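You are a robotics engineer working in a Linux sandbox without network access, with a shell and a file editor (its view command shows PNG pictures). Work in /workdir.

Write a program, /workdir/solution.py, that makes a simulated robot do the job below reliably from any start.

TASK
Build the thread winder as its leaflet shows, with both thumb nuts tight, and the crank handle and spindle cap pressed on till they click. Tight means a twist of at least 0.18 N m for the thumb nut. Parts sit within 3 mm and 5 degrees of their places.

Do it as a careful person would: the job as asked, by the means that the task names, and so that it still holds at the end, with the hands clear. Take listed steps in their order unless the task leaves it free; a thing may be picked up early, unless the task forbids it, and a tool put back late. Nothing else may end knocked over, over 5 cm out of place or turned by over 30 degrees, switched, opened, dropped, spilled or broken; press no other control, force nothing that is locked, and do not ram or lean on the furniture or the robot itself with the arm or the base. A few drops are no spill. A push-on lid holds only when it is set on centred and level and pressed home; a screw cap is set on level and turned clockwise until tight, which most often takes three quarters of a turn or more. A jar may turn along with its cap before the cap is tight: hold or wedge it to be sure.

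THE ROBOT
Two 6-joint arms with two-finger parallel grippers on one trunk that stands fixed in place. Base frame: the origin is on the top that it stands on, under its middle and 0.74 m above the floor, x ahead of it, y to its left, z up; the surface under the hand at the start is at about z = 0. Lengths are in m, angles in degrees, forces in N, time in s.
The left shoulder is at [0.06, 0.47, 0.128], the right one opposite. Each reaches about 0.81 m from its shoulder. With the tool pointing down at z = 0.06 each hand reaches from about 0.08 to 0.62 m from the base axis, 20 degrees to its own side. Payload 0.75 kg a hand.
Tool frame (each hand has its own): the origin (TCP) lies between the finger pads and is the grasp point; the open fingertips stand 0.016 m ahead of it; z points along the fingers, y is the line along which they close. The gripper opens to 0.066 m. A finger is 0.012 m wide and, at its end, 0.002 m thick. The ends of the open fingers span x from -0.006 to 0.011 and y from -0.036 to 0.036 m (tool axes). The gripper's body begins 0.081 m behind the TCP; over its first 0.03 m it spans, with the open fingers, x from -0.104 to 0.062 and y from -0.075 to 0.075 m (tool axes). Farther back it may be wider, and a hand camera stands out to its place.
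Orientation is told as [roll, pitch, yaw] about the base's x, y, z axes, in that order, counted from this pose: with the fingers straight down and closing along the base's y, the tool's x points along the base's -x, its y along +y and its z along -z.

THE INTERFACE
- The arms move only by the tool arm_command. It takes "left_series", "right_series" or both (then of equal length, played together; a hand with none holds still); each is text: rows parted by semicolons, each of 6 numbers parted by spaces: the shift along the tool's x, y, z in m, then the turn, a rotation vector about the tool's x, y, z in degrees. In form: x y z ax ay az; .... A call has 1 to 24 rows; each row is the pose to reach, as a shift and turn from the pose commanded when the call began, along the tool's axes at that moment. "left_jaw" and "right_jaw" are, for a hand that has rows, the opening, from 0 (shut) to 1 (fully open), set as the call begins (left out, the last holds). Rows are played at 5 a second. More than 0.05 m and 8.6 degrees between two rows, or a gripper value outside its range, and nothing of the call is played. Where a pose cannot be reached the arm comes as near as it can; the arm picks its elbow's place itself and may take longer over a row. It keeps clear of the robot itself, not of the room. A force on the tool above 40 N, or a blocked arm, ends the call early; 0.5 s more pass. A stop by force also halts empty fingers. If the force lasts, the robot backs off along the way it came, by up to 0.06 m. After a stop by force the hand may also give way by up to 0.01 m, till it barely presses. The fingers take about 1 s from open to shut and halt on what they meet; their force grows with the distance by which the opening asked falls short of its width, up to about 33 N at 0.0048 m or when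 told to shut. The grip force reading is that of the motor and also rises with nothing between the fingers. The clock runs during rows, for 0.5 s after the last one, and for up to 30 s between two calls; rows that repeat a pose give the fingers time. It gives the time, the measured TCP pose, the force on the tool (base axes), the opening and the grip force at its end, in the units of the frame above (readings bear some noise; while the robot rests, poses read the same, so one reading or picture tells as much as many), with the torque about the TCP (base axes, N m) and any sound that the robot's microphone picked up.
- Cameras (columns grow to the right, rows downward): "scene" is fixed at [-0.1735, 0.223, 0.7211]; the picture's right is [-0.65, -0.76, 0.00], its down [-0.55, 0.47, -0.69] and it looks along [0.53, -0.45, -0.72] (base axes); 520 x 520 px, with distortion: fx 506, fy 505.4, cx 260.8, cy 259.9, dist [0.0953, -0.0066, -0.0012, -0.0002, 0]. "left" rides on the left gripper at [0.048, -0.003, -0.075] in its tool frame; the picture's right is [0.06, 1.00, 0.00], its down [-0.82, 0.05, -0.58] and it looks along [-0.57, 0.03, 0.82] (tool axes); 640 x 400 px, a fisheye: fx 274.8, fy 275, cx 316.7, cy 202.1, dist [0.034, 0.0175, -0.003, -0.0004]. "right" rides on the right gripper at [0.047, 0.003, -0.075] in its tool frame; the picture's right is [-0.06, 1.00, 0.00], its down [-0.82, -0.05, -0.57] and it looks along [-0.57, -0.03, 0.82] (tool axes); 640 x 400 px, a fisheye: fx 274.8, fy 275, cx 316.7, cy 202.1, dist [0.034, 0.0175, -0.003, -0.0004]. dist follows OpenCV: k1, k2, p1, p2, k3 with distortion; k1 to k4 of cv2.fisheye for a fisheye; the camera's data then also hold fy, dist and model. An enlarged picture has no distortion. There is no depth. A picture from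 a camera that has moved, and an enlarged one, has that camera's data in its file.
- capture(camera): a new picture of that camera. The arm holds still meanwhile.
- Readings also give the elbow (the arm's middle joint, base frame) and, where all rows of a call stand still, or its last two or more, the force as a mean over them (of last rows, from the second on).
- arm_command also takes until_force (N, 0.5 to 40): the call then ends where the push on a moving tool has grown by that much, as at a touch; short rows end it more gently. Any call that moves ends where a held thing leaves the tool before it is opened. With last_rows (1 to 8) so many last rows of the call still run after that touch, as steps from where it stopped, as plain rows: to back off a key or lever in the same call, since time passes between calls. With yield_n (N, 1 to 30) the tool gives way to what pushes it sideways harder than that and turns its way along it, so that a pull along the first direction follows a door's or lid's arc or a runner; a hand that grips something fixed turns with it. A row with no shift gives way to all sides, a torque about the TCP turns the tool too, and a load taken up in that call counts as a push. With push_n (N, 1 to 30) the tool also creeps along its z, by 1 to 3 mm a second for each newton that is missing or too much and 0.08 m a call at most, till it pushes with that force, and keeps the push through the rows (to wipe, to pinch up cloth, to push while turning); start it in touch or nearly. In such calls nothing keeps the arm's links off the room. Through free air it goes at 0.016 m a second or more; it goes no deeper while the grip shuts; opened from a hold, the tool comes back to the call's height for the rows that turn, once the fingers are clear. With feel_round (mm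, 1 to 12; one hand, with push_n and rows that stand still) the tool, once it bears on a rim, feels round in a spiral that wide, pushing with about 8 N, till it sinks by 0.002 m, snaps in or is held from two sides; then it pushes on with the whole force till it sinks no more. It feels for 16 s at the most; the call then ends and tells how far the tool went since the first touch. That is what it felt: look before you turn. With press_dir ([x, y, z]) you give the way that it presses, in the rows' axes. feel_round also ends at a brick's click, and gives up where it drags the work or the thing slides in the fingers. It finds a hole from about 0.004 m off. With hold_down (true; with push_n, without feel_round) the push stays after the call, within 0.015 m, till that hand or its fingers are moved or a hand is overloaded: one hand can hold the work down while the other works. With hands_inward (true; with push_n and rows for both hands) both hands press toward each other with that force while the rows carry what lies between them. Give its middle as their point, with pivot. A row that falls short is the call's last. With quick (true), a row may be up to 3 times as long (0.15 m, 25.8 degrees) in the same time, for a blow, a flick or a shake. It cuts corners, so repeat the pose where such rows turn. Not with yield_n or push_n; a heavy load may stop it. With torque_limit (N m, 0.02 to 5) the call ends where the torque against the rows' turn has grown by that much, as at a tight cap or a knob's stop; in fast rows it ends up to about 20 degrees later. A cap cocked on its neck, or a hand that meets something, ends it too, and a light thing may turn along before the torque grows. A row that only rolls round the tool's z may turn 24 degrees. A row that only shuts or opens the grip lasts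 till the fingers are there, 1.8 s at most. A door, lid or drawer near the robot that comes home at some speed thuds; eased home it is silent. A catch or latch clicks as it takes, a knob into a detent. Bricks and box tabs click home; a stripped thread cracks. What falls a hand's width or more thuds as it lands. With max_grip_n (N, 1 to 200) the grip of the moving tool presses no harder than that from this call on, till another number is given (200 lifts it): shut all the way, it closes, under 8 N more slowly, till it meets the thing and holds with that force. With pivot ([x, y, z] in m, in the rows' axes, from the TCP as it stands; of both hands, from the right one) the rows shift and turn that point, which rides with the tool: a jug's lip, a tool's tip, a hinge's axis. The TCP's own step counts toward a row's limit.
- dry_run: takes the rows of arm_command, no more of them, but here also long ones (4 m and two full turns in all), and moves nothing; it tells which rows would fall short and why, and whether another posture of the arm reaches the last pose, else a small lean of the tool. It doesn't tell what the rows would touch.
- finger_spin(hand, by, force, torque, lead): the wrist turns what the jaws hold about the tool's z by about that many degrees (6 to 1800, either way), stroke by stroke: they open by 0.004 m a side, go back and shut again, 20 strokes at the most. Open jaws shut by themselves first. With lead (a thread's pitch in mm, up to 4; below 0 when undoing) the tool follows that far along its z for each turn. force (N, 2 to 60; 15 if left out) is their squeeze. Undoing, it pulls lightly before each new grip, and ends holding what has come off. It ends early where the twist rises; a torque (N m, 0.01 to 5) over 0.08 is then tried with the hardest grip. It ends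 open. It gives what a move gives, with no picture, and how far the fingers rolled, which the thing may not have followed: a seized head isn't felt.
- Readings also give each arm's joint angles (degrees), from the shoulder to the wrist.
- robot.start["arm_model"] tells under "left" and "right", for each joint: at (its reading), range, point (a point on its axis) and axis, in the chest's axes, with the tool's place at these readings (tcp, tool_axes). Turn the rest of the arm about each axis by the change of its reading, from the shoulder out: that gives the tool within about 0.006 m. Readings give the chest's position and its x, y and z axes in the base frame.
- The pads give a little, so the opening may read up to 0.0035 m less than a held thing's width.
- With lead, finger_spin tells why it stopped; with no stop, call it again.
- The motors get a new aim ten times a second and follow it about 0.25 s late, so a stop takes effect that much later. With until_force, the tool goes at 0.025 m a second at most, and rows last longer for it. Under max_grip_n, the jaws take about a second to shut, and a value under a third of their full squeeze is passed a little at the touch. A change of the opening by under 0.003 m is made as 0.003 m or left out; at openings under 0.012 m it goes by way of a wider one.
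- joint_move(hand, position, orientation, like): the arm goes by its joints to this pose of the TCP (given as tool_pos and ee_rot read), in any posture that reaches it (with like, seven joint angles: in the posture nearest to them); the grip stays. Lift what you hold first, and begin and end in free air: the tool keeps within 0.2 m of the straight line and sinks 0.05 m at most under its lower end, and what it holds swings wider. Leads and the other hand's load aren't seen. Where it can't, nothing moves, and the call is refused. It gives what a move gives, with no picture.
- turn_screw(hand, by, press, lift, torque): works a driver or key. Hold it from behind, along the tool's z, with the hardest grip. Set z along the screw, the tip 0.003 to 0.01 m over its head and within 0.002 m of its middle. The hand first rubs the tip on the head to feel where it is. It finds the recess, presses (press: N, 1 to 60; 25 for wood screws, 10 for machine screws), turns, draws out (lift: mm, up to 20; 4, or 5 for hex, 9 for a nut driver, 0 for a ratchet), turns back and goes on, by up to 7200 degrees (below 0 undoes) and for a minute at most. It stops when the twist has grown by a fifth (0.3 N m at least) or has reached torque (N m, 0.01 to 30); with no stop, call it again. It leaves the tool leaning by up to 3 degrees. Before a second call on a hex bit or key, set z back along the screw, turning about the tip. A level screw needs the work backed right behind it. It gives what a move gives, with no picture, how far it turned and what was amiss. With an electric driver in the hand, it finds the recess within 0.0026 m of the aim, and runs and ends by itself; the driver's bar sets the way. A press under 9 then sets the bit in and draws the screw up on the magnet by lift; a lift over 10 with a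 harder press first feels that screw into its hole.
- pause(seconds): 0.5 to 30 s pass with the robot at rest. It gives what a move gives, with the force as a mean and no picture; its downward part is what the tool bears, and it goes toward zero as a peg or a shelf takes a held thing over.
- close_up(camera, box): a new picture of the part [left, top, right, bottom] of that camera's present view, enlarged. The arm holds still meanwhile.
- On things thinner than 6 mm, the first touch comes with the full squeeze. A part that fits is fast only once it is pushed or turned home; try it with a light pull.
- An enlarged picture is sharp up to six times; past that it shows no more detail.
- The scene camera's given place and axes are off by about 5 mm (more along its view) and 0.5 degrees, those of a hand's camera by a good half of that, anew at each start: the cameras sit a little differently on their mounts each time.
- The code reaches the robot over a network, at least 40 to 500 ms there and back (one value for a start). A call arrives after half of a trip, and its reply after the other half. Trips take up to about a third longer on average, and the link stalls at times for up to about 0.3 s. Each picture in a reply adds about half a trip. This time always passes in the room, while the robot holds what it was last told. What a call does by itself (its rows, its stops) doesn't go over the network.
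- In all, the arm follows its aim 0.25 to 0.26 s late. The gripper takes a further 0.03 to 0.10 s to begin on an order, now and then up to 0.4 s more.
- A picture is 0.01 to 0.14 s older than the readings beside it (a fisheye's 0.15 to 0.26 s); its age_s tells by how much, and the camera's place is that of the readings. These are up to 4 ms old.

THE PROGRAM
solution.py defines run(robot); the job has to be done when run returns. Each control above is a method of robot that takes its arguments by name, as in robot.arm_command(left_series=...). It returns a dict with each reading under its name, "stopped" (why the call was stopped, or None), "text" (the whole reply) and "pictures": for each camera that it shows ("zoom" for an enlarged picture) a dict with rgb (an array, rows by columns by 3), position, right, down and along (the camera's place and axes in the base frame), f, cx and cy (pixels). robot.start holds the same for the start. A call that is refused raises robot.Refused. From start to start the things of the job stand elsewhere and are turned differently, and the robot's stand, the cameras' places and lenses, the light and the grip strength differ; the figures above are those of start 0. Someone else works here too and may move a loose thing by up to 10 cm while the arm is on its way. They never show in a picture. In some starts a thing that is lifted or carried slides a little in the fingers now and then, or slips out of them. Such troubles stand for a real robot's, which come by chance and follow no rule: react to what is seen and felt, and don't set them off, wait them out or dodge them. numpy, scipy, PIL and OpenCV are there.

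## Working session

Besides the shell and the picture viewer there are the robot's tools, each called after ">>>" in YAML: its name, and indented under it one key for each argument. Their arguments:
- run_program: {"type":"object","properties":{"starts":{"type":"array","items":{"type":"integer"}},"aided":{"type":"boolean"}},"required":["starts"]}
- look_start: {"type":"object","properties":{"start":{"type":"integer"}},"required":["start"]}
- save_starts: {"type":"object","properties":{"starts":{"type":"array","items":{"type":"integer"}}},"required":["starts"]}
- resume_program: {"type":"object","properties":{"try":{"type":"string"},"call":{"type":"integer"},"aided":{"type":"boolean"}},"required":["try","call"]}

Start 0 reads:
time_s: 0.0
left_tool_pos: [0.2878, 0.0007, 0.2125]
left_ee_rot: [1.2, 0.6, -0.5]
left_contact_force: [0.8, -1.0, 1.3]
left_torque: [0.09, 0.04, -0.01]
left_finger_gap: 0.066
left_grasp_force: 0.1
left_joint angles: [64.1, 41.4, 0.0, 29.4, 0.0, 110.6, 63.6]
left_elbow: [0.166, 0.251, 0.3138]
right_tool_pos: [0.3247, -0.3279, 0.322]
right_ee_rot: [-0.5, 0.9, 0.1]
right_contact_force: [0.5, 2.0, -0.2]
right_torque: [0.01, 0.0, 0.0]
right_finger_gap: 0.066
right_grasp_force: 0.1
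right_joint angles: [28.2, -8.0, 0.0, 80.9, 0.1, 108.2, 28.1]
right_elbow: [0.0749, -0.462, 0.4328]
chest position: [0.0001, -0.0001, 0.128]
chest axes: [[1.0, 0.0004, 0.0], [-0.0004, 1.0, 0.0], [0.0, 0.0, 1.0]]
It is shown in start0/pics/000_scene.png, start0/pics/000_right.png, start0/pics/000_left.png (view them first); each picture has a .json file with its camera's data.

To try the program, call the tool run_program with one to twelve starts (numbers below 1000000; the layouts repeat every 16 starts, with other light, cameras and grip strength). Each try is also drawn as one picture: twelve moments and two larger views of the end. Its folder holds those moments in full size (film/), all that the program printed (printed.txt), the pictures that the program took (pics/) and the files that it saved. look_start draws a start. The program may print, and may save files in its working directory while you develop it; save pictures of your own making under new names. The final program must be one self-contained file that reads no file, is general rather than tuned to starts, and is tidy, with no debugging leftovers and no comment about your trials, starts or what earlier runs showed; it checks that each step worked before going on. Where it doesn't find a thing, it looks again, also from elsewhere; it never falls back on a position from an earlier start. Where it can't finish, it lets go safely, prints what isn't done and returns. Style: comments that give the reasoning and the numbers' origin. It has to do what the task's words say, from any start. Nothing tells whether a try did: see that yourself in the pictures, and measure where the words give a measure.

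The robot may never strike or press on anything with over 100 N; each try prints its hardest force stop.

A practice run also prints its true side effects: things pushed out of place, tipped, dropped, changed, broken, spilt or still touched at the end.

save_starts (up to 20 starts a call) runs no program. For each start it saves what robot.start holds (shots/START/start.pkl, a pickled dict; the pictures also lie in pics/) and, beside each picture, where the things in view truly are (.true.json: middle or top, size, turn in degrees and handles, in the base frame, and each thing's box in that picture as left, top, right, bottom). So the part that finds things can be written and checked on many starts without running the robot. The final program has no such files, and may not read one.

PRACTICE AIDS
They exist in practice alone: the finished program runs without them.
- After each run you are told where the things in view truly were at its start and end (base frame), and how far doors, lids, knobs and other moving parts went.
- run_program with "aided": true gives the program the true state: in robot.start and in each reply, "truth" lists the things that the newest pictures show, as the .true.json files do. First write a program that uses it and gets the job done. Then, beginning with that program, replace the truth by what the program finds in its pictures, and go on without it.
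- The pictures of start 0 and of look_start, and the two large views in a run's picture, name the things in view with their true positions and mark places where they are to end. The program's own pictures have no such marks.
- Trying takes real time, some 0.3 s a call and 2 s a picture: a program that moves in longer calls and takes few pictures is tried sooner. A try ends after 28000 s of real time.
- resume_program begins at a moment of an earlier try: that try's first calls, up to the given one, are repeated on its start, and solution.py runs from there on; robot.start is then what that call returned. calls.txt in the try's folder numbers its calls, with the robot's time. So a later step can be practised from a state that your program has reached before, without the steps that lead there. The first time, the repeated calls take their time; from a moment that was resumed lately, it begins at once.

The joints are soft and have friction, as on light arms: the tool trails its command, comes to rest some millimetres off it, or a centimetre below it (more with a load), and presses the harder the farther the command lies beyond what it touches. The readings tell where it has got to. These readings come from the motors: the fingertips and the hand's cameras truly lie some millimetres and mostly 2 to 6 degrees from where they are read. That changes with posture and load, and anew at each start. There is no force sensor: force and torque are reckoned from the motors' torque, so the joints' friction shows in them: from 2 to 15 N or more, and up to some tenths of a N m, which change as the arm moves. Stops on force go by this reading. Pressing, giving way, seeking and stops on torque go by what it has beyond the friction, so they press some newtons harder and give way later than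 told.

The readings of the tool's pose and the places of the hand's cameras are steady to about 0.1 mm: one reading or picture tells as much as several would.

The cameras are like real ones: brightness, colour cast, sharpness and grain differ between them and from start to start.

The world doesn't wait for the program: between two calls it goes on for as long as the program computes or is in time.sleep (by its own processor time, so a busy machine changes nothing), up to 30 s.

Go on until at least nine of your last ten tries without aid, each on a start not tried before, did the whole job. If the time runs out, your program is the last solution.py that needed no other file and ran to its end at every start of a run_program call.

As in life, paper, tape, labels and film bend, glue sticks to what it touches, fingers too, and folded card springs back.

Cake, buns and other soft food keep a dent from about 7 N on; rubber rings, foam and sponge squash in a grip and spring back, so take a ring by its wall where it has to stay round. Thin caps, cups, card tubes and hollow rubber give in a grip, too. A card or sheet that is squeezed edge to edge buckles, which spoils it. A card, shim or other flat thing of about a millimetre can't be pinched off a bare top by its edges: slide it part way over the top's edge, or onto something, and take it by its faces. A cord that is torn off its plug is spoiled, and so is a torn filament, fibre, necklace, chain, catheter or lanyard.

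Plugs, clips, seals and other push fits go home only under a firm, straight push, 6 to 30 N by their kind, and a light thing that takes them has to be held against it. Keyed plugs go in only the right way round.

```bash
cd /workdir; ls -laR . | head -50; for f in start0/pics/*.json; do echo $f; cat $f; echo; done; nproc; free -g; python3 -V
```

```text
.:
total 16
drwxr-xr-x  4 agent agent 4096 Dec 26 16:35 .
drwxr-xr-x 22 root  root  4096 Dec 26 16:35 ..
drwxr-xr-x  2 agent agent 4096 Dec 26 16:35 pics
drwxr-xr-x  3 agent agent 4096 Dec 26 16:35 start0

./pics:
total 8
drwxr-xr-x 2 agent agent 4096 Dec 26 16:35 .
drwxr-xr-x 4 agent agent 4096 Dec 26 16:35 ..

./start0:
total 12
drwxr-xr-x 3 agent agent 4096 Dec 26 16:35 .
drwxr-xr-x 4 agent agent 4096 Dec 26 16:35 ..
drwxr-xr-x 2 agent agent 4096 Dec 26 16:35 pics

./start0/pics:
total 1184
drwxr-xr-x 2 agent agent   4096 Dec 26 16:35 .
drwxr-xr-x 3 agent agent   4096 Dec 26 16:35 ..
-rw-r--r-- 1 agent agent    270 Jan  1  1970 000_left.json
-rw-r--r-- 1 agent agent 378920 Jan  1  1970 000_left.png
-rw-r--r-- 1 agent agent    275 Jan  1  1970 000_right.json
-rw-r--r-- 1 agent agent 349591 Jan  1  1970 000_right.png
-rw-r--r-- 1 agent agent    278 Jan  1  1970 000_scene.json
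-rw-r--r-- 1 agent agent 456405 Jan  1  1970 000_scene.png
start0/pics/000_left.json
{"position": [0.2406, -0.0045, 0.2883], "right": [-0.05, 0.9985, 0.022], "down": [0.8235, 0.0287, 0.5666], "along": [0.565, 0.0465, -0.8237], "f": 274.8, "cx": 316.7, "cy": 202.1, "fy": 275.0, "dist": [0.034, 0.0175, -0.003, -0.0004], "model": "fisheye", "age_s": 0.199}
start0/pics/000_right.json
{"position": [0.2784, -0.3252, 0.3974], "right": [0.059, 0.9983, -0.0087], "down": [0.8268, -0.0441, 0.5609], "along": [0.5595, -0.0403, -0.8278], "f": 274.8, "cx": 316.7, "cy": 202.1, "fy": 275.0, "dist": [0.034, 0.0175, -0.003, -0.0004], "model": "fisheye", "age_s": 0.212}
start0/pics/000_scene.json
{"position": [-0.1735, 0.223, 0.7211], "right": [-0.6467, -0.7627, 0.0], "down": [-0.5505, 0.4667, -0.6922], "along": [0.528, -0.4477, -0.7217], "f": 506.0, "cx": 260.8, "cy": 259.9, "fy": 505.4, "dist": [0.0953, -0.0066, -0.0012, -0.0002, 0], "model": "radial", "age_s": 0.075}
2
               total        used        free      shared  buff/cache   available
Mem:               3           0           3           0           0           3
Swap:              0           0           0
Python 3.13.15
```

View /workdir/start0/pics/000_scene.png

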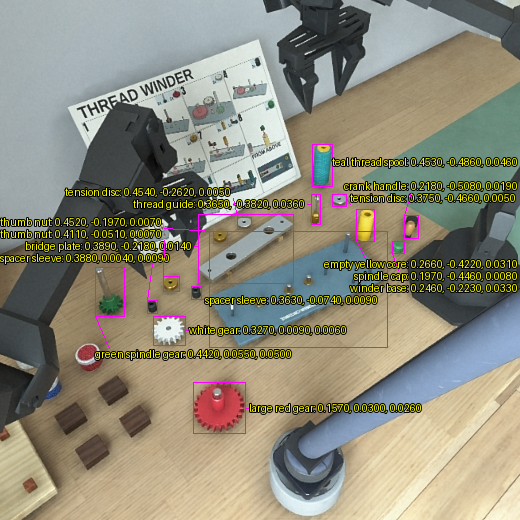

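View /workdir/start0/pics/000_right.png

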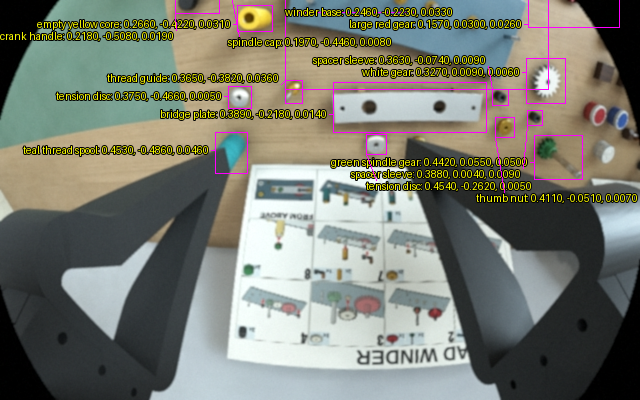

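View /workdir/start0/pics/000_left.png

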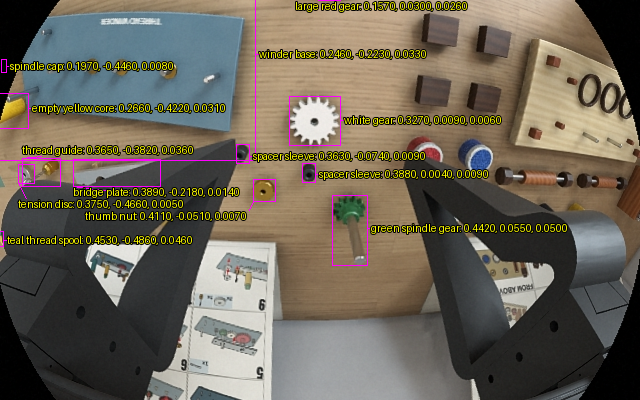

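>>> save_starts:
  starts: [0,1,2,3,4,5,6,7,8,9,10,11,12,13,14,15]

```text
shots/0: start.pkl, pics/000_scene.true.json, pics/000_right.true.json, pics/000_left.true.json
shots/1: start.pkl, pics/000_scene.true.json, pics/000_right.true.json, pics/000_left.true.json
shots/2: start.pkl, pics/000_scene.true.json, pics/000_right.true.json, pics/000_left.true.json
shots/3: start.pkl, pics/000_scene.true.json, pics/000_right.true.json, pics/000_left.true.json
shots/4: start.pkl, pics/000_scene.true.json, pics/000_right.true.json, pics/000_left.true.json
shots/5: start.pkl, pics/000_scene.true.json, pics/000_right.true.json, pics/000_left.true.json
shots/6: start.pkl, pics/000_scene.true.json, pics/000_right.true.json, pics/000_left.true.json
shots/7: start.pkl, pics/000_scene.true.json, pics/000_right.true.json, pics/000_left.true.json
shots/8: start.pkl, pics/000_scene.true.json, pics/000_right.true.json, pics/000_left.true.json
shots/9: start.pkl, pics/000_scene.true.json, pics/000_right.true.json, pics/000_left.true.json
shots/10: start.pkl, pics/000_scene.true.json, pics/000_right.true.json, pics/000_left.true.json
shots/11: start.pkl, pics/000_scene.true.json, pics/000_right.true.json, pics/000_left.true.json
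shots/12: start.pkl, pics/000_scene.true.json, pics/000_right.true.json, pics/000_left.true.json
shots/13: start.pkl, pics/000_scene.true.json, pics/000_right.true.json, pics/000_left.true.json
shots/14: start.pkl, pics/000_scene.true.json, pics/000_right.true.json, pics/000_left.true.json
shots/15: start.pkl, pics/000_scene.true.json, pics/000_right.true.json, pics/000_left.true.json
```

>>> look_start:
  start: 1

```text
time_s: 0.0
left_tool_pos: [0.3942, 0.469, 0.2021]
left_ee_rot: [0.1, 1.1, -0.2]
left_contact_force: [0.5, -1.0, 0.1]
left_torque: [0.03, 0.04, 0.01]
left_finger_gap: 0.066
left_grasp_force: 0.1
left_joint angles: [0.2, -3.7, 0.0, 99.4, -0.1, 85.5, 0.0]
left_elbow: [0.1, 0.4701, 0.431]
right_tool_pos: [0.3393, -0.4488, 0.3378]
right_ee_rot: [-0.2, 1.0, -0.4]
right_contact_force: [0.1, 0.1, -0.3]
right_torque: [0.01, 0.01, 0.03]
right_finger_gap: 0.066
right_grasp_force: 0.2
right_joint angles: [4.4, -10.8, 0.0, 80.7, -0.1, 111.3, 4.8]
right_elbow: [0.0622, -0.47, 0.434]
chest position: [-0.0001, 0.0, 0.128]
chest axes: [[1.0, 0.0004, 0.0], [-0.0004, 1.0, 0.0], [0.0, 0.0, 1.0]]
pictures: runs/002_start1/pics/000_scene.png, runs/002_start1/pics/000_right.png, runs/002_start1/pics/000_left.png
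```

```bash
cd /workdir; ls shots/0 shots/0/pics; cat shots/0/pics/000_scene.true.json; echo; python3 -c "
import pickle
s=pickle.load(open('shots/0/start.pkl','rb'))
for k,v in s.items():
    if k=='pictures':
        for c,p in v.items():
            print(c,{a:(b if a!='rgb' else b.shape) for a,b in p.items()})
    else: print(k,repr(v))
"; pip list 2>/dev/null
```

```text
shots/0:
pics
start.pkl

shots/0/pics:
000_left.json
000_left.png
000_left.true.json
000_right.json
000_right.png
000_right.true.json
000_scene.json
000_scene.png
000_scene.true.json
{"time_s": 0.0, "things": [{"name": "winder base", "centre": [0.246, -0.223, 0.033], "size": [0.31, 0.12, 0.066], "yaw": -101.0, "tilt": 0, "foot_top_z": [0.0, 0.066], "box": [209, 231, 387, 347]}, {"name": "large red gear", "centre": [0.157, 0.03, 0.026], "size": [0.077, 0.077, 0.052], "yaw": -95.0, "tilt": 0, "foot_top_z": [0.0, 0.052], "box": [193, 382, 245, 433]}, {"name": "white gear", "centre": [0.327, 0.009, 0.006], "size": [0.052, 0.052, 0.012], "yaw": -65.0, "tilt": 0, "foot_top_z": [0.0, 0.012], "box": [153, 316, 185, 345]}, {"name": "green spindle gear", "centre": [0.442, 0.055, 0.05], "size": [0.041, 0.041, 0.099], "yaw": -77.0, "tilt": 0, "foot_top_z": [0.0, 0.099], "box": [95, 267, 124, 316]}, {"name": "bridge plate", "centre": [0.389, -0.218, 0.014], "size": [0.218, 0.042, 0.008], "yaw": -87.0, "tilt": 0, "foot_top_z": [0.01, 0.018], "box": [198, 214, 293, 283]}, {"name": "spacer sleeve", "centre": [0.363, -0.074, 0.009], "size": [0.016, 0.016, 0.017], "yaw": -73.0, "tilt": 0, "foot_top_z": [0.0, 0.017], "box": [191, 286, 201, 299]}, {"name": "spacer sleeve", "centre": [0.388, 0.004, 0.009], "size": [0.016, 0.016, 0.017], "yaw": -67.0, "tilt": 0, "foot_top_z": [0.0, 0.017], "box": [147, 300, 157, 313]},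 {"name": "empty yellow core", "centre": [0.266, -0.422, 0.031], "size": [0.027, 0.027, 0.062], "yaw": -99.0, "tilt": 0, "foot_top_z": [0.0, 0.062], "box": [356, 209, 374, 241]}, {"name": "thread guide", "centre": [0.365, -0.382, 0.036], "size": [0.018, 0.018, 0.072], "yaw": -119.0, "tilt": 0, "foot_top_z": [0.0, 0.072], "box": [311, 194, 320, 224]}, {"name": "tension disc", "centre": [0.454, -0.262, 0.005], "size": [0.03, 0.03, 0.009], "yaw": -91.0, "tilt": 0, "foot_top_z": [0.0, 0.009], "box": [237, 217, 251, 229]}, {"name": "tension disc", "centre": [0.375, -0.466, 0.005], "size": [0.03, 0.03, 0.009], "yaw": -123.0, "tilt": 0, "foot_top_z": [0.0, 0.009], "box": [332, 194, 346, 206]}, {"name": "teal thread spool", "centre": [0.453, -0.486, 0.046], "size": [0.037, 0.037, 0.092], "yaw": -101.0, "tilt": 0, "foot_top_z": [0.0, 0.092], "box": [312, 144, 332, 186]}, {"name": "thumb nut", "centre": [0.411, -0.051, 0.007], "size": [0.027, 0.027, 0.013], "yaw": 81.0, "tilt": 0, "foot_top_z": [0.0, 0.013], "box": [163, 276, 179, 291]}, {"name": "thumb nut", "centre": [0.452, -0.197, 0.007], "size": [0.027, 0.027, 0.013], "yaw": 90.0, "tilt": 0, "foot_top_z": [0.0, 0.013], "box": [213, 231, 227, 243]}, {"name": "crank handle", "centre": [0.218, -0.508, 0.019], "size": [0.061, 0.024, 0.038], "yaw": -63.0, "tilt": 0, "foot_top_z": [0.0, 0.038], "box": [404, 215, 418, 238]}, {"name": "spindle cap", "centre": [0.197, -0.446, 0.008], "size": [0.022, 0.022, 0.015], "yaw": 109.0, "tilt": 0, "foot_top_z": [0.0, 0.015], "box": [392, 241, 404, 253]}]}
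stopped None
text 'time_s: 0.0\nleft_tool_pos: [0.2878, 0.0007, 0.2125]\nleft_ee_rot: [1.2, 0.6, -0.5]\nleft_contact_force: [0.8, -1.0, 1.3]\nleft_torque: [0.09, 0.04, -0.01]\nleft_finger_gap: 0.066\nleft_grasp_force: 0.1\nleft_joint angles: [64.1, 41.4, 0.0, 29.4, 0.0, 110.6, 63.6]\nleft_elbow: [0.166, 0.251, 0.3138]\nright_tool_pos: [0.3247, -0.3279, 0.322]\nright_ee_rot: [-0.5, 0.9, 0.1]\nright_contact_force: [0.5, 2.0, -0.2]\nright_torque: [0.01, 0.0, 0.0]\nright_finger_gap: 0.066\nright_grasp_force: 0.1\nright_joint angles: [28.2, -8.0, 0.0, 80.9, 0.1, 108.2, 28.1]\nright_elbow: [0.0749, -0.462, 0.4328]\nchest position: [0.0001, -0.0001, 0.128]\nchest axes: [[1.0, 0.0004, 0.0], [-0.0004, 1.0, 0.0], [0.0, 0.0, 1.0]]'
time_s 0.0
left_tool_pos [0.2878, 0.0007, 0.2125]
left_ee_rot [1.2, 0.6, -0.5]
left_contact_force [0.8, -1.0, 1.3]
left_torque [0.09, 0.04, -0.01]
left_finger_gap 0.066
left_grasp_force 0.1
left_joint angles [64.1, 41.4, 0.0, 29.4, 0.0, 110.6, 63.6]
left_elbow [0.166, 0.251, 0.3138]
right_tool_pos [0.3247, -0.3279, 0.322]
right_ee_rot [-0.5, 0.9, 0.1]
right_contact_force [0.5, 2.0, -0.2]
right_torque [0.01, 0.0, 0.0]
right_finger_gap 0.066
right_grasp_force 0.1
right_joint angles [28.2, -8.0, 0.0, 80.9, 0.1, 108.2, 28.1]
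right_elbow [0.0749, -0.462, 0.4328]
chest position [0.0001, -0.0001, 0.128]
chest axes [[1.0, 0.0004, 0.0], [-0.0004, 1.0, 0.0], [0.0, 0.0, 1.0]]
scene {'position': array([-0.1735,  0.223 ,  0.7211]), 'right': array([-0.6467, -0.7627,  0.    ]), 'down': array([-0.5505,  0.4667, -0.6922]), 'along': array([ 0.528 , -0.4477, -0.7217]), 'f': 506.0, 'cx': 260.8, 'cy': 259.9, 'fy': 505.4, 'dist': array([ 0.0953, -0.0066, -0.0012, -0.0002,  0.    ]), 'model': 'radial', 'age_s': 0.075, 'rgb': (520, 520, 3)}
right {'position': array([ 0.2784, -0.3252,  0.3974]), 'right': array([ 0.059 ,  0.9983, -0.0087]), 'down': array([ 0.8268, -0.0441,  0.5609]), 'along': array([ 0.5595, -0.0403, -0.8278]), 'f': 274.8, 'cx': 316.7, 'cy': 202.1, 'fy': 275.0, 'dist': array([ 0.034 ,  0.0175, -0.003 , -0.0004]), 'model': 'fisheye', 'age_s': 0.212, 'rgb': (400, 640, 3)}
left {'position': array([ 0.2406, -0.0045,  0.2883]), 'right': array([-0.05  ,  0.9985,  0.022 ]), 'down': array([0.8235, 0.0287, 0.5666]), 'along': array([ 0.565 ,  0.0465, -0.8237]), 'f': 274.8, 'cx': 316.7, 'cy': 202.1, 'fy': 275.0, 'dist': array([ 0.034 ,  0.0175, -0.003 , -0.0004]), 'model': 'fisheye', 'age_s': 0.199, 'rgb': (400, 640, 3)}
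arm_model {'left': {'at': [64.13, 41.41, 0.0, 29.38, 0.04, 110.58, 63.58], 'range': [[-175.0, 175.0], [-104.0, 70.0], [0.0, 0.0], [2.0, 178.0], [-175.0, 175.0], [-105.0, 126.0], [-175.0, 175.0]], 'point': [[0.06, 0.47, -0.048], [0.06, 0.47, 0.0], [0.06, 0.47, 0.0], [0.1661, 0.2513, 0.1856], [0.2485, 0.0813, 0.2514], [0.2897, -0.0036, 0.2843], [0.2886, -0.0014, 0.1796]], 'axis': [[0.0, 0.0, -1.0], [0.8998, 0.4364, 0.0], [0.0, 0.0, 0.0], [0.8998, 0.4364, 0.0], [-0.4121, 0.8497, -0.329], [0.8998, 0.4362, -0.0006], [0.011, -0.0214, 0.9997]], 'slides': [False, False, False, False, False, False, False], 'tcp': [0.2876, 0.0006, 0.0846], 'tool_axes': [[-0.9999, 0.0089, 0.0104], [0.0091, 0.9997, 0.0213], [-0.0102, 0.0213, -0.9997]]}, 'right': {'at': [28.23, -8.01, 0.0, 80.92, 0.06, 108.18, 28.14], 'range': [[-175.0, 175.0], [-104.0, 70.0], [0.0, 0.0], [2.0, 178.0], [-175.0, 175.0], [-105.0, 126.0], [-175.0, 175.0]], 'point': [[0.06, -0.47, -0.048], [0.06, -0.47, 0.0], [0.06, -0.47, 0.0], [0.0751, -0.4619, 0.3054], [0.2436, -0.3714, 0.3642], [0.3278, -0.3262, 0.3936], [0.326, -0.3271, 0.2888]], 'axis': [[0.0, 0.0, 1.0], [-0.473, 0.8811, 0.0], [0.0, 0.0, 0.0], [-0.473, 0.8811, 0.0], [0.8422, 0.4521, 0.2939], [-0.4733, 0.8809, 0.001], [-0.0173, -0.0081, -0.9998]], 'slides': [False, False, False, False, False, False, False], 'tcp': [0.3244, -0.3279, 0.1939], 'tool_axes': [[-0.9999, -0.001, 0.0165], [-0.0012, 1.0, -0.0081], [-0.0165, -0.0081, -0.9998]]}}
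```

View /workdir/runs/002_start1/pics/000_scene.png

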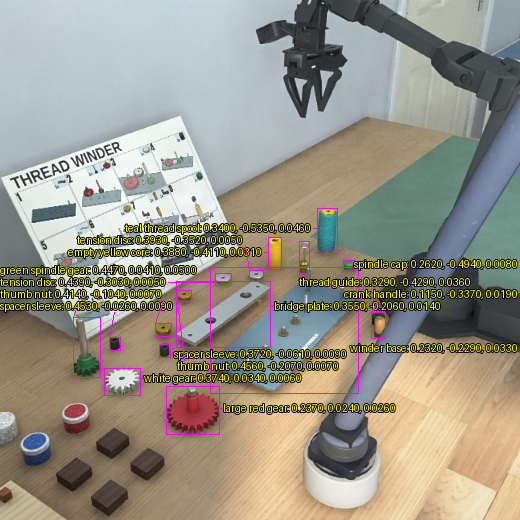

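```bash
cd /workdir; cat > solution.py <<'E'
from PIL import Image
def run(robot):
    boxes={'leaf':[0,100,260,340],'l1':[0,150,130,280],'l2':[90,120,220,250],'l3':[20,200,150,330],'l4':[110,170,240,300],
     'base':[200,260,370,400],'b1':[215,310,305,400],'b2':[275,260,365,350],'br':[170,260,280,360],'g':[65,310,175,405],'red':[150,365,240,445],
     'r1':[255,200,365,290],'r2':[320,250,410,345]}
    for k,b in boxes.items():
        r=robot.close_up(camera='scene',box=b)
        p=r['pictures']['zoom']
        print(k,{a:(b if a!='rgb' else b.shape) for a,b in p.items()})
        print(r['text'])
E
python3 - <<'E'
import json,glob
from PIL import Image
ims=[Image.open(f'/workdir/shots/{i}/pics/000_scene.png') for i in range(16)]
for j in range(2):
    W=Image.new('RGB',(520*4,520*2))
    for i in range(8): W.paste(ims[j*8+i],(520*(i%4),520*(i//4)))
    W.save(f'/workdir/pics/all{j}.png')
for i in range(16):
    print(i)
    d={}
    for c in ['scene','left','right']:
        for t in json.load(open(f'/workdir/shots/{i}/pics/000_{c}.true.json'))['things']:
            d[(t['name'],tuple(t['centre']))]=t
    print('; '.join(f"{t['name'][:14]} {t['centre'][:2]}"+(f" y{t['yaw']}" if t['name'] in('winder base','bridge plate','crank handle') else '') for t in d.values()))
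E
```

```text
0
winder base [0.246, -0.223] y-101.0; large red gear [0.157, 0.03]; white gear [0.327, 0.009]; green spindle  [0.442, 0.055]; bridge plate [0.389, -0.218] y-87.0; spacer sleeve [0.363, -0.074]; spacer sleeve [0.388, 0.004]; empty yellow c [0.266, -0.422]; thread guide [0.365, -0.382]; tension disc [0.454, -0.262]; tension disc [0.375, -0.466]; teal thread sp [0.453, -0.486]; thumb nut [0.411, -0.051]; thumb nut [0.452, -0.197]; crank handle [0.218, -0.508] y-63.0; spindle cap [0.197, -0.446]
1
winder base [0.232, -0.229] y-86.0; large red gear [0.237, 0.024]; white gear [0.374, 0.034]; green spindle  [0.447, 0.041]; bridge plate [0.355, -0.206] y-91.0; spacer sleeve [0.372, -0.061]; spacer sleeve [0.453, -0.026]; empty yellow c [0.388, -0.411]; thread guide [0.329, -0.429]; tension disc [0.393, -0.352]; tension disc [0.439, -0.303]; teal thread sp [0.34, -0.535]; thumb nut [0.414, -0.104]; thumb nut [0.456, -0.207]; crank handle [0.115, -0.337] y-62.0; spindle cap [0.262, -0.494]
2
winder base [0.25, -0.224] y-82.0; large red gear [0.239, 0.011]; white gear [0.361, 0.005]; green spindle  [0.431, 0.036]; bridge plate [0.38, -0.154] y-91.0; spacer sleeve [0.442, -0.032]; spacer sleeve [0.473, -0.086]; empty yellow c [0.316, -0.421]; thread guide [0.34, -0.495]; tension disc [0.395, -0.373]; tension disc [0.432, -0.313]; teal thread sp [0.464, -0.412]; thumb nut [0.468, -0.125]; thumb nut [0.457, -0.194]; crank handle [0.197, -0.502] y-86.0; spindle cap [0.263, -0.466]
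3
winder base [0.243, -0.222] y-79.0; large red gear [0.212, -0.001]; white gear [0.326, 0.007]; green spindle  [0.463, 0.077]; bridge plate [0.399, -0.163] y-88.0; spacer sleeve [0.443, 0.008]; spacer sleeve [0.478, -0.071]; empty yellow c [0.194, -0.469]; thread guide [0.409, -0.462]; tension disc [0.467, -0.251]; tension disc [0.469, -0.402]; teal thread sp [0.379, -0.342]; thumb nut [0.464, -0.15]; thumb nut [0.472, -0.197]; crank handle [0.339, -0.505] y-125.0; spindle cap [0.314, -0.43]
4
winder base [0.26, -0.235] y-95.0; large red gear [0.213, -0.01]; white gear [0.388, 0.006]; green spindle  [0.469, 0.069]; bridge plate [0.389, -0.2] y-86.0; spacer sleeve [0.453, -0.009]; spacer sleeve [0.33, -0.028]; empty yellow c [0.294, -0.457]; thread guide [0.421, -0.404]; tension disc [0.374, -0.357]; tension disc [0.45, -0.34]; teal thread sp [0.401, -0.487]; thumb nut [0.453, -0.119]; thumb nut [0.462, -0.187]; crank handle [0.229, -0.479] y-70.0; spindle cap [0.365, -0.413]
5
winder base [0.238, -0.233] y-95.0; large red gear [0.231, 0.021]; white gear [0.389, -0.024]; green spindle  [0.373, 0.077]; bridge plate [0.371, -0.196] y-92.0; spacer sleeve [0.461, -0.011]; spacer sleeve [0.323, 0.022]; empty yellow c [0.255, -0.452]; thread guide [0.353, -0.374]; tension disc [0.44, -0.289]; tension disc [0.383, -0.458]; teal thread sp [0.41, -0.403]; thumb nut [0.459, -0.131]; thumb nut [0.448, -0.219]; crank handle [0.186, -0.486] y-117.0; spindle cap [0.299, -0.507]
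6
winder base [0.231, -0.203] y-85.0; large red gear [0.151, 0.032]; white gear [0.28, 0.025]; green spindle  [0.435, 0.04]; bridge plate [0.374, -0.184] y-102.0; spacer sleeve [0.346, 0.045]; spacer sleeve [0.431, -0.034]; empty yellow c [0.317, -0.399]; thread guide [0.338, -0.446]; tension disc [0.463, -0.259]; tension disc [0.374, -0.392]; teal thread sp [0.438, -0.442]; thumb nut [0.462, -0.142]; thumb nut [0.448, -0.211]; crank handle [0.191, -0.436] y-101.0; spindle cap [0.264, -0.438]
7
winder base [0.221, -0.215] y-75.0; large red gear [0.196, 0.023]; white gear [0.336, 0.014]; green spindle  [0.446, 0.086]; bridge plate [0.385, -0.201] y-99.0; spacer sleeve [0.433, -0.039]; spacer sleeve [0.396, -0.051]; empty yellow c [0.414, -0.406]; thread guide [0.339, -0.451]; tension disc [0.395, -0.347]; tension disc [0.463, -0.389]; teal thread sp [0.43, -0.473]; thumb nut [0.456, -0.149]; thumb nut [0.46, -0.206]; crank handle [0.226, -0.44] y-76.0; spindle cap [0.296, -0.492]
8
winder base [0.238, -0.214] y-70.0; large red gear [0.139, 0.012]; white gear [0.302, 0.047]; green spindle  [0.49, 0.041]; bridge plate [0.394, -0.193] y-92.0; spacer sleeve [0.395, 0.042]; spacer sleeve [0.376, -0.026]; empty yellow c [0.369, -0.469]; thread guide [0.345, -0.418]; tension disc [0.39, -0.357]; tension disc [0.456, -0.347]; teal thread sp [0.429, -0.468]; thumb nut [0.46, -0.133]; thumb nut [0.455, -0.232]; crank handle [0.211, -0.46] y-52.0; spindle cap [0.388, -0.402]
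9
winder base [0.25, -0.213] y-91.0; large red gear [0.217, 0.026]; white gear [0.322, 0.019]; green spindle  [0.396, 0.057]; bridge plate [0.37, -0.182] y-83.0; spacer sleeve [0.462, -0.019]; spacer sleeve [0.459, -0.085]; empty yellow c [0.332, -0.475]; thread guide [0.352, -0.334]; tension disc [0.437, -0.279]; tension disc [0.39, -0.448]; teal thread sp [0.397, -0.392]; thumb nut [0.439, -0.137]; thumb nut [0.452, -0.201]; crank handle [0.234, -0.471] y-79.0; spindle cap [0.281, -0.5]
10
winder base [0.267, -0.218] y-83.0; large red gear [0.107, -0.067]; white gear [0.369, 0.011]; green spindle  [0.44, 0.088]; bridge plate [0.396, -0.193] y-89.0; spacer sleeve [0.441, 0.035]; spacer sleeve [0.463, -0.071]; empty yellow c [0.303, -0.437]; thread guide [0.374, -0.354]; tension disc [0.457, -0.26]; tension disc [0.442, -0.344]; teal thread sp [0.406, -0.512]; thumb nut [0.456, -0.133]; thumb nut [0.458, -0.192]; crank handle [0.201, -0.462] y-123.0; spindle cap [0.259, -0.496]
11
winder base [0.224, -0.249] y-94.0; large red gear [0.162, -0.01]; white gear [0.342, 0.007]; green spindle  [0.454, 0.081]; bridge plate [0.366, -0.233] y-94.0; spacer sleeve [0.462, 0.006]; spacer sleeve [0.414, -0.066]; empty yellow c [0.258, -0.447]; thread guide [0.424, -0.389]; tension disc [0.446, -0.234]; tension disc [0.353, -0.421]; teal thread sp [0.333, -0.514]; thumb nut [0.332, -0.07]; thumb nut [0.429, -0.164]; crank handle [0.207, -0.478] y-103.0; spindle cap [0.196, -0.541]
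12
winder base [0.266, -0.23] y-94.0; large red gear [0.241, -0.007]; white gear [0.389, -0.048]; green spindle  [0.49, 0.038]; bridge plate [0.378, -0.206] y-90.0; spacer sleeve [0.427, 0.041]; spacer sleeve [0.379, 0.023]; empty yellow c [0.267, -0.426]; thread guide [0.409, -0.416]; tension disc [0.456, -0.273]; tension disc [0.454, -0.409]; teal thread sp [0.368, -0.529]; thumb nut [0.44, -0.152]; thumb nut [0.46, -0.214]; crank handle [0.21, -0.443] y-111.0; spindle cap [0.32, -0.458]
13
winder base [0.238, -0.231] y-71.0; large red gear [0.166, 0.026]; white gear [0.36, -0.019]; green spindle  [0.474, 0.069]; bridge plate [0.39, -0.185] y-90.0; spacer sleeve [0.356, 0.064]; spacer sleeve [0.417, -0.026]; empty yellow c [0.282, -0.432]; thread guide [0.458, -0.405]; tension disc [0.456, -0.28]; tension disc [0.343, -0.469]; teal thread sp [0.419, -0.482]; thumb nut [0.462, -0.157]; thumb nut [0.408, -0.326]; crank handle [0.203, -0.469] y-88.0; spindle cap [0.377, -0.415]
14
winder base [0.223, -0.222] y-103.0; large red gear [0.141, 0.027]; white gear [0.291, 0.028]; green spindle  [0.426, 0.08]; bridge plate [0.381, -0.194] y-81.0; spacer sleeve [0.391, 0.011]; spacer sleeve [0.454, -0.058]; empty yellow c [0.258, -0.429]; thread guide [0.379, -0.451]; tension disc [0.455, -0.293]; tension disc [0.459, -0.244]; teal thread sp [0.371, -0.363]; thumb nut [0.456, -0.139]; thumb nut [0.452, -0.192]; crank handle [0.183, -0.458] y-95.0; spindle cap [0.278, -0.532]
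15
winder base [0.22, -0.219] y-108.0; large red gear [0.243, 0.033]; white gear [0.39, -0.024]; green spindle  [0.407, 0.046]; bridge plate [0.376, -0.251] y-85.0; spacer sleeve [0.473, 0.024]; spacer sleeve [0.455, -0.077]; empty yellow c [0.233, -0.422]; thread guide [0.354, -0.437]; tension disc [0.454, -0.264]; tension disc [0.455, -0.315]; teal thread sp [0.411, -0.42]; thumb nut [0.382, -0.094]; thumb nut [0.44, -0.123]; crank handle [0.204, -0.497] y-76.0; spindle cap [0.33, -0.489]
```

>>> run_program:
  starts: [1]

```text
start 1: the program ran to its end; ended at 7 s after 13 calls; force stops 0; side effects: none; picture: runs/003_start1/film.png
truly, at the start (base frame, m): winder base middle [0.232, -0.229, 0.033], turned -86.0 degrees; large red gear middle [0.237, 0.024, 0.026], turned -104.0 degrees; white gear middle [0.374, 0.034, 0.006], turned -97.0 degrees; green spindle gear middle [0.447, 0.041, 0.05], turned -57.0 degrees; bridge plate middle [0.355, -0.206, 0.014], turned -91.0 degrees; spacer sleeve middle [0.372, -0.061, 0.009], turned -96.0 degrees; spacer sleeve middle [0.453, -0.026, 0.009], turned -95.0 degrees; empty yellow core middle [0.388, -0.411, 0.031], turned -66.0 degrees; thread guide middle [0.329, -0.429, 0.036], turned -60.0 degrees; tension disc middle [0.393, -0.352, 0.005], turned -89.0 degrees; tension disc middle [0.439, -0.303, 0.005], turned -105.0 degrees; teal thread spool middle [0.34, -0.535, 0.046], turned -123.0 degrees; thumb nut middle [0.414, -0.104, 0.007], turned 96.0 degrees; thumb nut middle [0.456, -0.207, 0.007], turned 106.0 degrees; crank handle middle [0.115, -0.337, 0.019], turned -62.0 degrees; spindle cap middle [0.262, -0.494, 0.008], turned 117.0 degrees
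truly, at the end (base frame, m): winder base middle [0.232, -0.229, 0.033], turned -86.0 degrees; large red gear middle [0.237, 0.024, 0.026], turned -104.0 degrees; white gear middle [0.374, 0.034, 0.006], turned -97.0 degrees; green spindle gear middle [0.447, 0.041, 0.05], turned -57.0 degrees; bridge plate middle [0.355, -0.206, 0.014], turned -91.0 degrees; spacer sleeve middle [0.372, -0.061, 0.009], turned -96.0 degrees; spacer sleeve middle [0.453, -0.026, 0.009], turned -95.0 degrees; empty yellow core middle [0.388, -0.411, 0.031], turned -66.0 degrees; thread guide middle [0.329, -0.429, 0.036], turned -60.0 degrees; tension disc middle [0.393, -0.352, 0.005], turned -89.0 degrees; tension disc middle [0.439, -0.303, 0.005], turned -105.0 degrees; teal thread spool middle [0.34, -0.535, 0.046], turned -123.0 degrees; thumb nut middle [0.414, -0.104, 0.007], turned 96.0 degrees; thumb nut middle [0.456, -0.207, 0.007], turned 106.0 degrees; crank handle middle [0.115, -0.337, 0.019], turned -62.0 degrees; spindle cap middle [0.262, -0.494, 0.008], turned 117.0 degrees
 an f, cx and cy of its own
base {'position': array([-0.2869,  0.5959,  0.7116]), 'right': array([-0.8124, -0.5831,  0.    ]), 'down': array([-0.2925,  0.4076, -0.8651]), 'along': array([ 0.5044, -0.7028, -0.5017]), 'f': 2087.7, 'cx': 186.0, 'cy': 45.5, 'age_s': 0.137, 'rgb': (520, 520, 3)}
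3.07 times; it has an f, cx and cy of its own
b1 {'position': array([-0.2869,  0.5959,  0.7116]), 'right': array([-0.8124, -0.5831,  0.    ]), 'down': array([-0.2925,  0.4076, -0.8651]), 'along': array([ 0.5044, -0.7028, -0.5017]), 'f': 3938.8, 'cx': 264.5, 'cy': -289.3, 'age_s': 0.125, 'rgb': (520, 520, 3)}
5.78 times; it has an f, cx and cy of its own
b2 {'position': array([-0.2869,  0.5959,  0.7116]), 'right': array([-0.8124, -0.5831,  0.    ]), 'down': array([-0.2925,  0.4076, -0.8651]), 'along': array([ 0.5044, -0.7028, -0.5017]), 'f': 3935.4, 'cx': -81.5, 'cy': -0.6, 'age_s': 0.122, 'rgb': (520, 520, 3)}
5.78 times; it has an f, cx and cy of its own
br {'position': array([-0.2869,  0.5959,  0.7116]), 'right': array([-0.8124, -0.5831,  0.    ]), 'down': array([-0.2925,  0.4076, -0.8651]), 'along': array([ 0.5044, -0.7028, -0.5017]), 'f': 3225.3, 'cx': 429.1, 'cy': 22.9, 'age_s': 0.117, 'rgb': (520, 520, 3)}
4.74 times; it has an f, cx and cy of its own
g {'position': array([-0.2869,  0.5959,  0.7116]), 'right': array([-0.8124, -0.5831,  0.    ]), 'down': array([-0.2925,  0.4076, -0.8651]), 'along': array([ 0.5044, -0.7028, -0.5017]), 'f': 3253.6, 'cx': 927.4, 'cy': -204.4, 'age_s': 0.108, 'rgb': (520, 520, 3)}
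4.78 times; it has an f, cx and cy of its own
red {'position': array([-0.2869,  0.5959,  0.7116]), 'right': array([-0.8124, -0.5831,  0.    ]), 'down': array([-0.2925,  0.4076, -0.8651]), 'along': array([ 0.5044, -0.7028, -0.5017]), 'f': 3952.9, 'cx': 640.0, 'cy': -578.8, 'age_s': 0.122, 'rgb': (520, 520, 3)}
5.80 times; it has an f, cx and cy of its own
r1 {'position': array([-0.2869,  0.5959,  0.7116]), 'right': array([-0.8124, -0.5831,  0.    ]), 'down': array([-0.2925,  0.4076, -0.8651]), 'along': array([ 0.5044, -0.7028, -0.5017]), 'f': 3225.3, 'cx': 27.4, 'cy': 330.4, 'age_s': 0.13, 'rgb': (520, 520, 3)}
4.74 times; it has an f, cx and cy of its own
r2 {'position': array([-0.2869,  0.5959,  0.7116]), 'right': array([-0.8124, -0.5831,  0.    ]), 'down': array([-0.2925,  0.4076, -0.8651]), 'along': array([ 0.5044, -0.7028, -0.5017]), 'f': 3730.8, 'cx': -308.9, 'cy': 54.0, 'age_s': 0.121, 'rgb': (520, 520, 3)}
5.48 times; it has an f, cx and cy of its own
```

```bash
cd /workdir; ls runs/003_start1 runs/003_start1/*; cat runs/003_start1/calls.txt; head -c 1500 runs/003_start1/printed.txt
```

```text
runs/003_start1/calls.txt
runs/003_start1/film.png
runs/003_start1/printed.txt
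runs/003_start1/solution.py

runs/003_start1:
calls.txt
film
film.png
pics
printed.txt
solution.py

runs/003_start1/film:
00_0s.png
01_0s.png
02_0s.png
03_5s.png
04_5s.png
05_5s.png
06_5s.png
07_5s.png
08_5s.png
09_7s.png
10_7s.png
11_7s.png

runs/003_start1/pics:
000_left.json
000_left.png
000_right.json
000_right.png
000_scene.json
000_scene.png
001_zoom.json
001_zoom.png
002_zoom.json
002_zoom.png
003_zoom.json
003_zoom.png
004_zoom.json
004_zoom.png
005_zoom.json
005_zoom.png
006_zoom.json
006_zoom.png
007_zoom.json
007_zoom.png
008_zoom.json
008_zoom.png
009_zoom.json
009_zoom.png
010_zoom.json
010_zoom.png
011_zoom.json
011_zoom.png
013_zoom.json
013_zoom.png
014_zoom.json
014_zoom.png
1 0.2 s close_up
2 0.9 s close_up
3 1.3 s close_up
4 1.8 s close_up
5 2.2 s close_up
6 2.7 s close_up
7 3.2 s close_up
8 3.7 s close_up
9 4.2 s close_up
10 4.7 s close_up
11 5.1 s close_up
12 5.7 s close_up
13 6.2 s close_up
leaf {'position': array([-0.2869,  0.5959,  0.7116]), 'right': array([-0.8124, -0.5831,  0.    ]), 'down': array([-0.2925,  0.4076, -0.8651]), 'along': array([ 0.5044, -0.7028, -0.5017]), 'f': 1381.5, 'cx': 521.5, 'cy': 340.1, 'age_s': 0.128, 'rgb': (520, 520, 3)}
2.03 times; it has an f, cx and cy of its own
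l1 {'position': array([-0.2869,  0.5959,  0.7116]), 'right': array([-0.8124, -0.5831,  0.    ]), 'down': array([-0.2925,  0.4076, -0.8651]), 'along': array([ 0.5044, -0.7028, -0.5017]), 'f': 2739.0, 'cx': 1036.7, 'cy': 439.3, 'age_s': 0.105, 'rgb': (520, 520, 3)}
4.02 times; it has an f, cx and cy of its own
l2 {'position': array([-0.2869,  0.5959,  0.7116]), 'right': array([-0.8124, -0.5831,  0.    ]), 'down': array([-0.2925,  0.4076, -0.8651]), 'along': array([ 0.5044, -0.7028, -0.5017]), 'f': 2734.0, 'cx': 682.0, 'cy': 559.2, 'age_s': 0.11, 'rgb': (520, 520, 3)}
4.01 times; it has an f, cx and cy of its own
l3 {'position': array([-0.2869,  0.5959,  0.7116]), 'right': array([-0.8124, -0.5831,  0.    ]), 'down': array([-0.2925,  0.4076, -0.8651]), 'along': array([ 0.5044, -0.7028, -0.5017]), 'f': 2730.6, 'cx': 958.2, 'cy': 239.5, 'age_s': 0.131, 'rgb': (520, 520, 3)}
4.01 times; it has an f, cx and cy of its own
l4 {'position': array([-0.2869,  0.5959,  0.7116]), 'right': array([-0.8124, -0.5831,  0.    ]), 'down': array([-0.2925,  0.4076, -0.8651]), 'along': array([ 0.5044, -0.7028, -0.5017]), 'f': 2725.6, 'cx': 601.8, 'cy': 359.4, 'age_s': 0.136, 'rgb': (520, 520, 3)}
```

View /workdir/runs/003_start1/film.png

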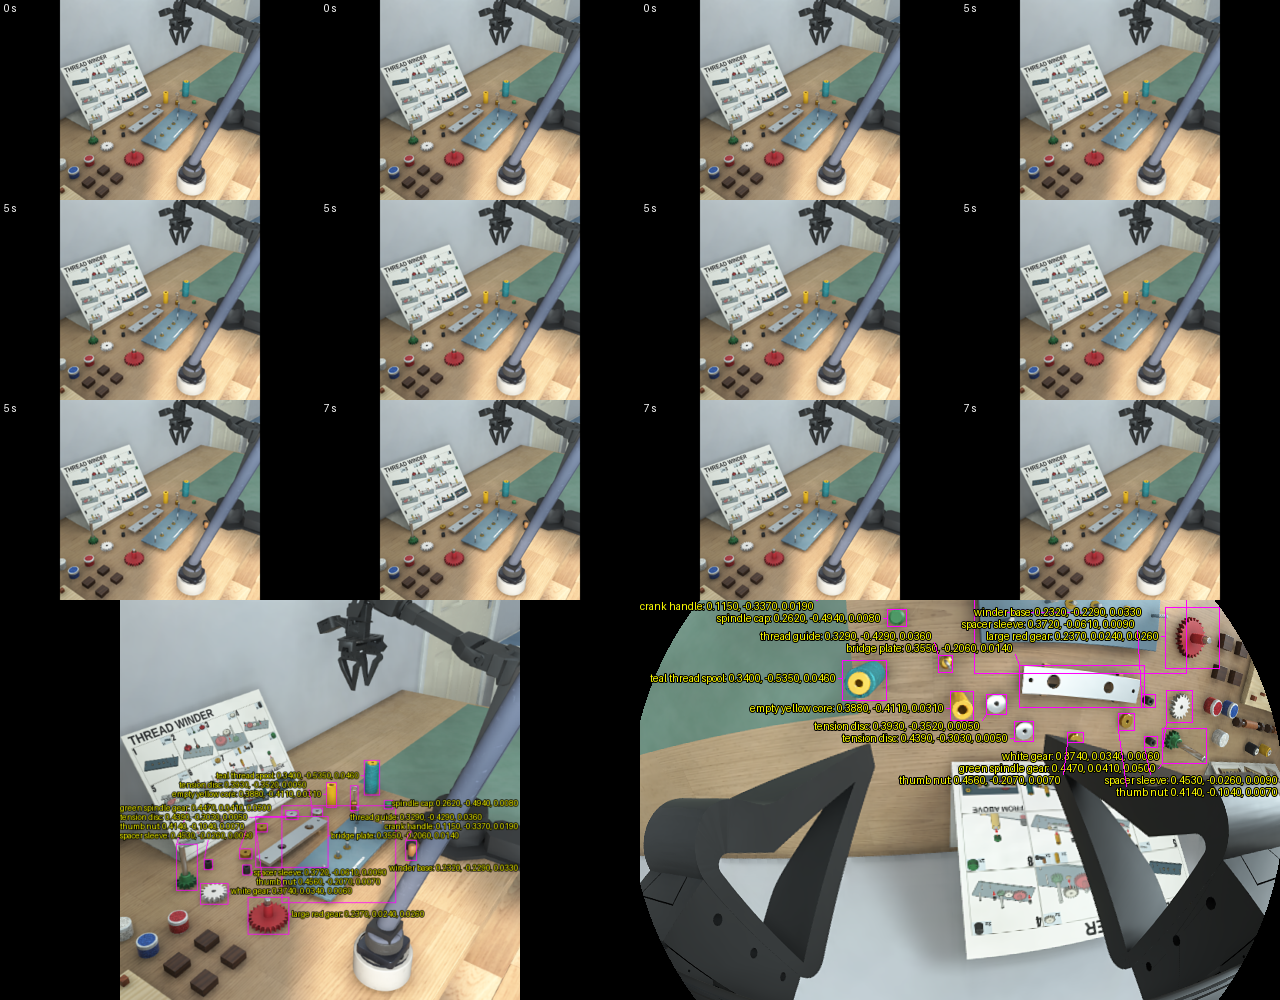

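View /workdir/pics/all0.png

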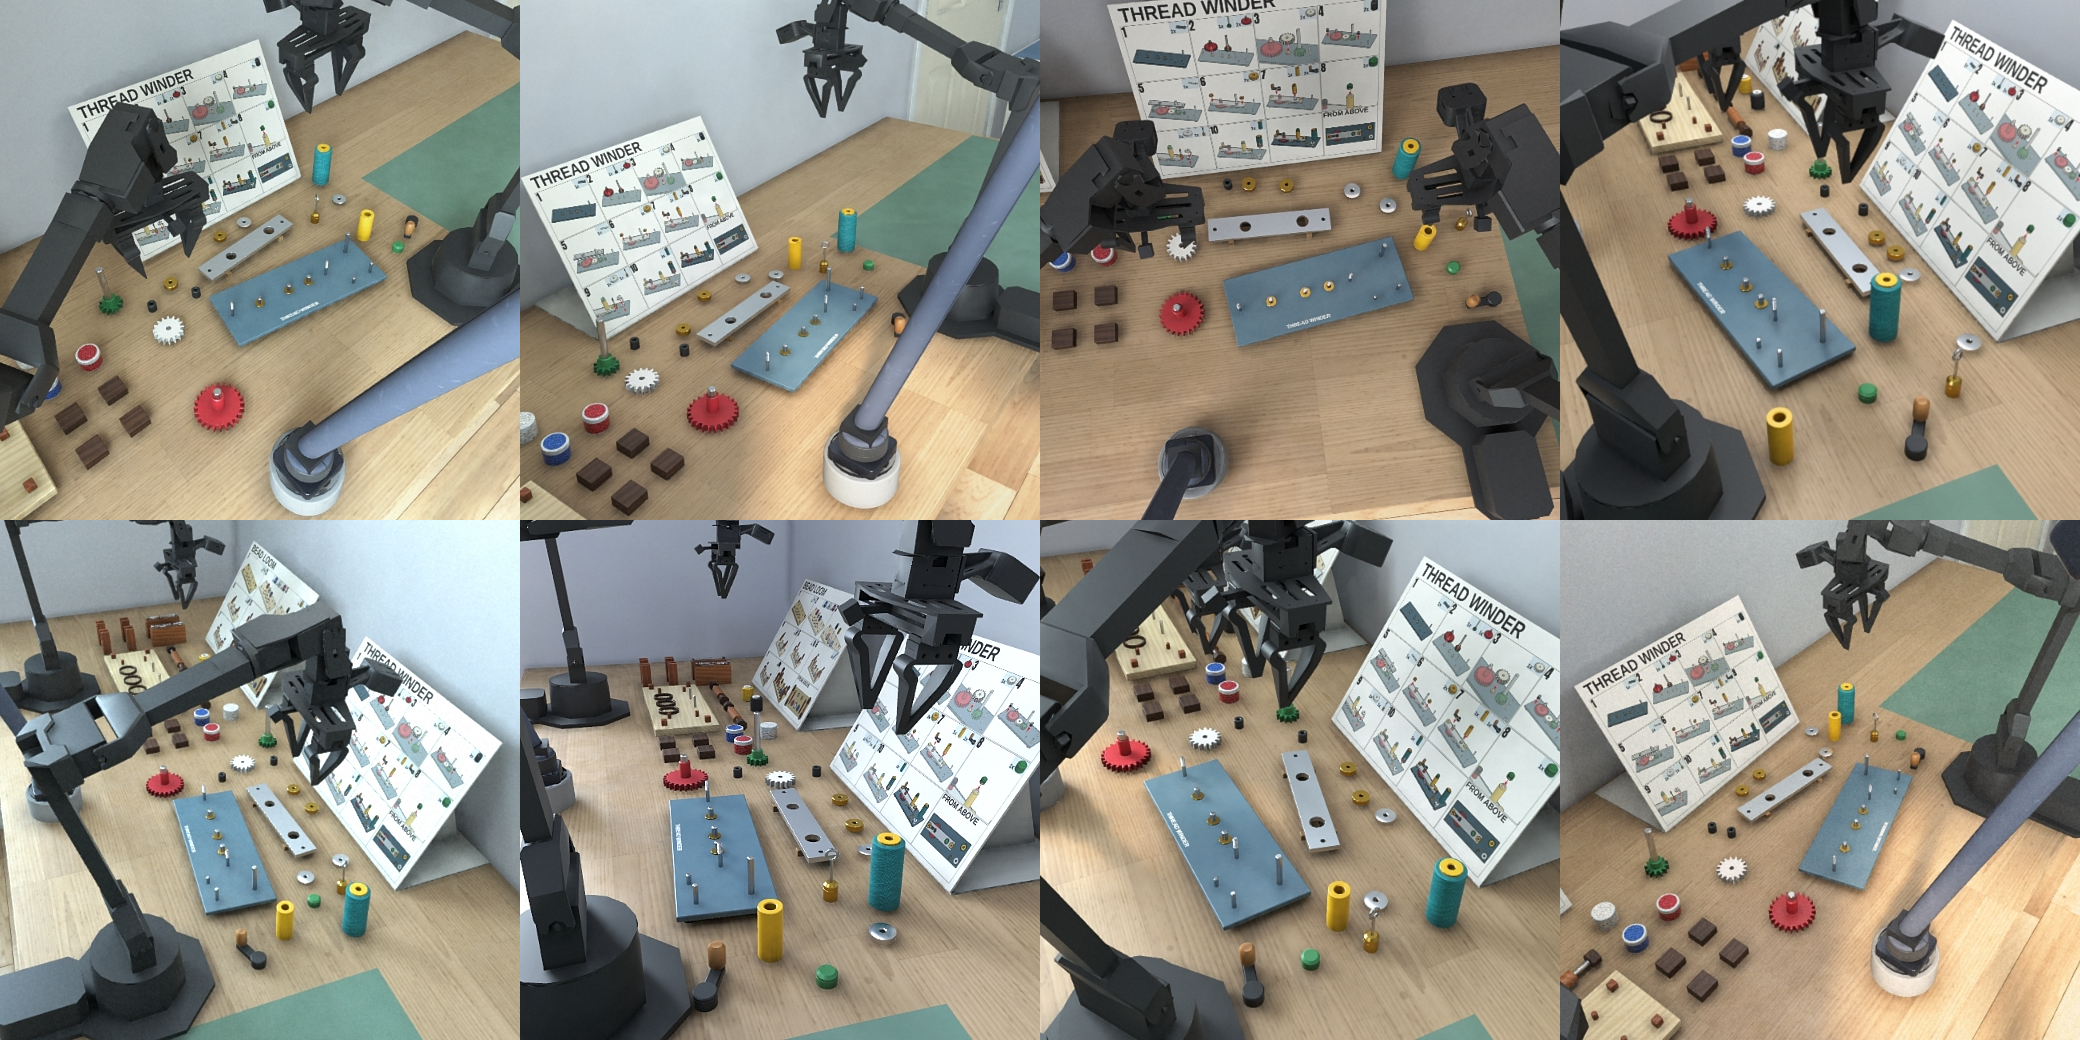

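```bash
cd /workdir; cat > solution.py <<'E'
def run(robot):
    xs=[78,145,210,275]; 
    boxes=[[70,0,160,90],[135,0,225,90],[200,0,290,90],[265,0,355,90],
           [80,55,170,145],[140,50,230,140],[205,45,295,135],[265,40,355,130],
           [90,105,180,195],[150,100,240,190],[210,95,300,185],[265,90,355,180]]
    for b in boxes:
        r=robot.close_up(camera='scene',box=b)
E
```

```text
(no output)
```

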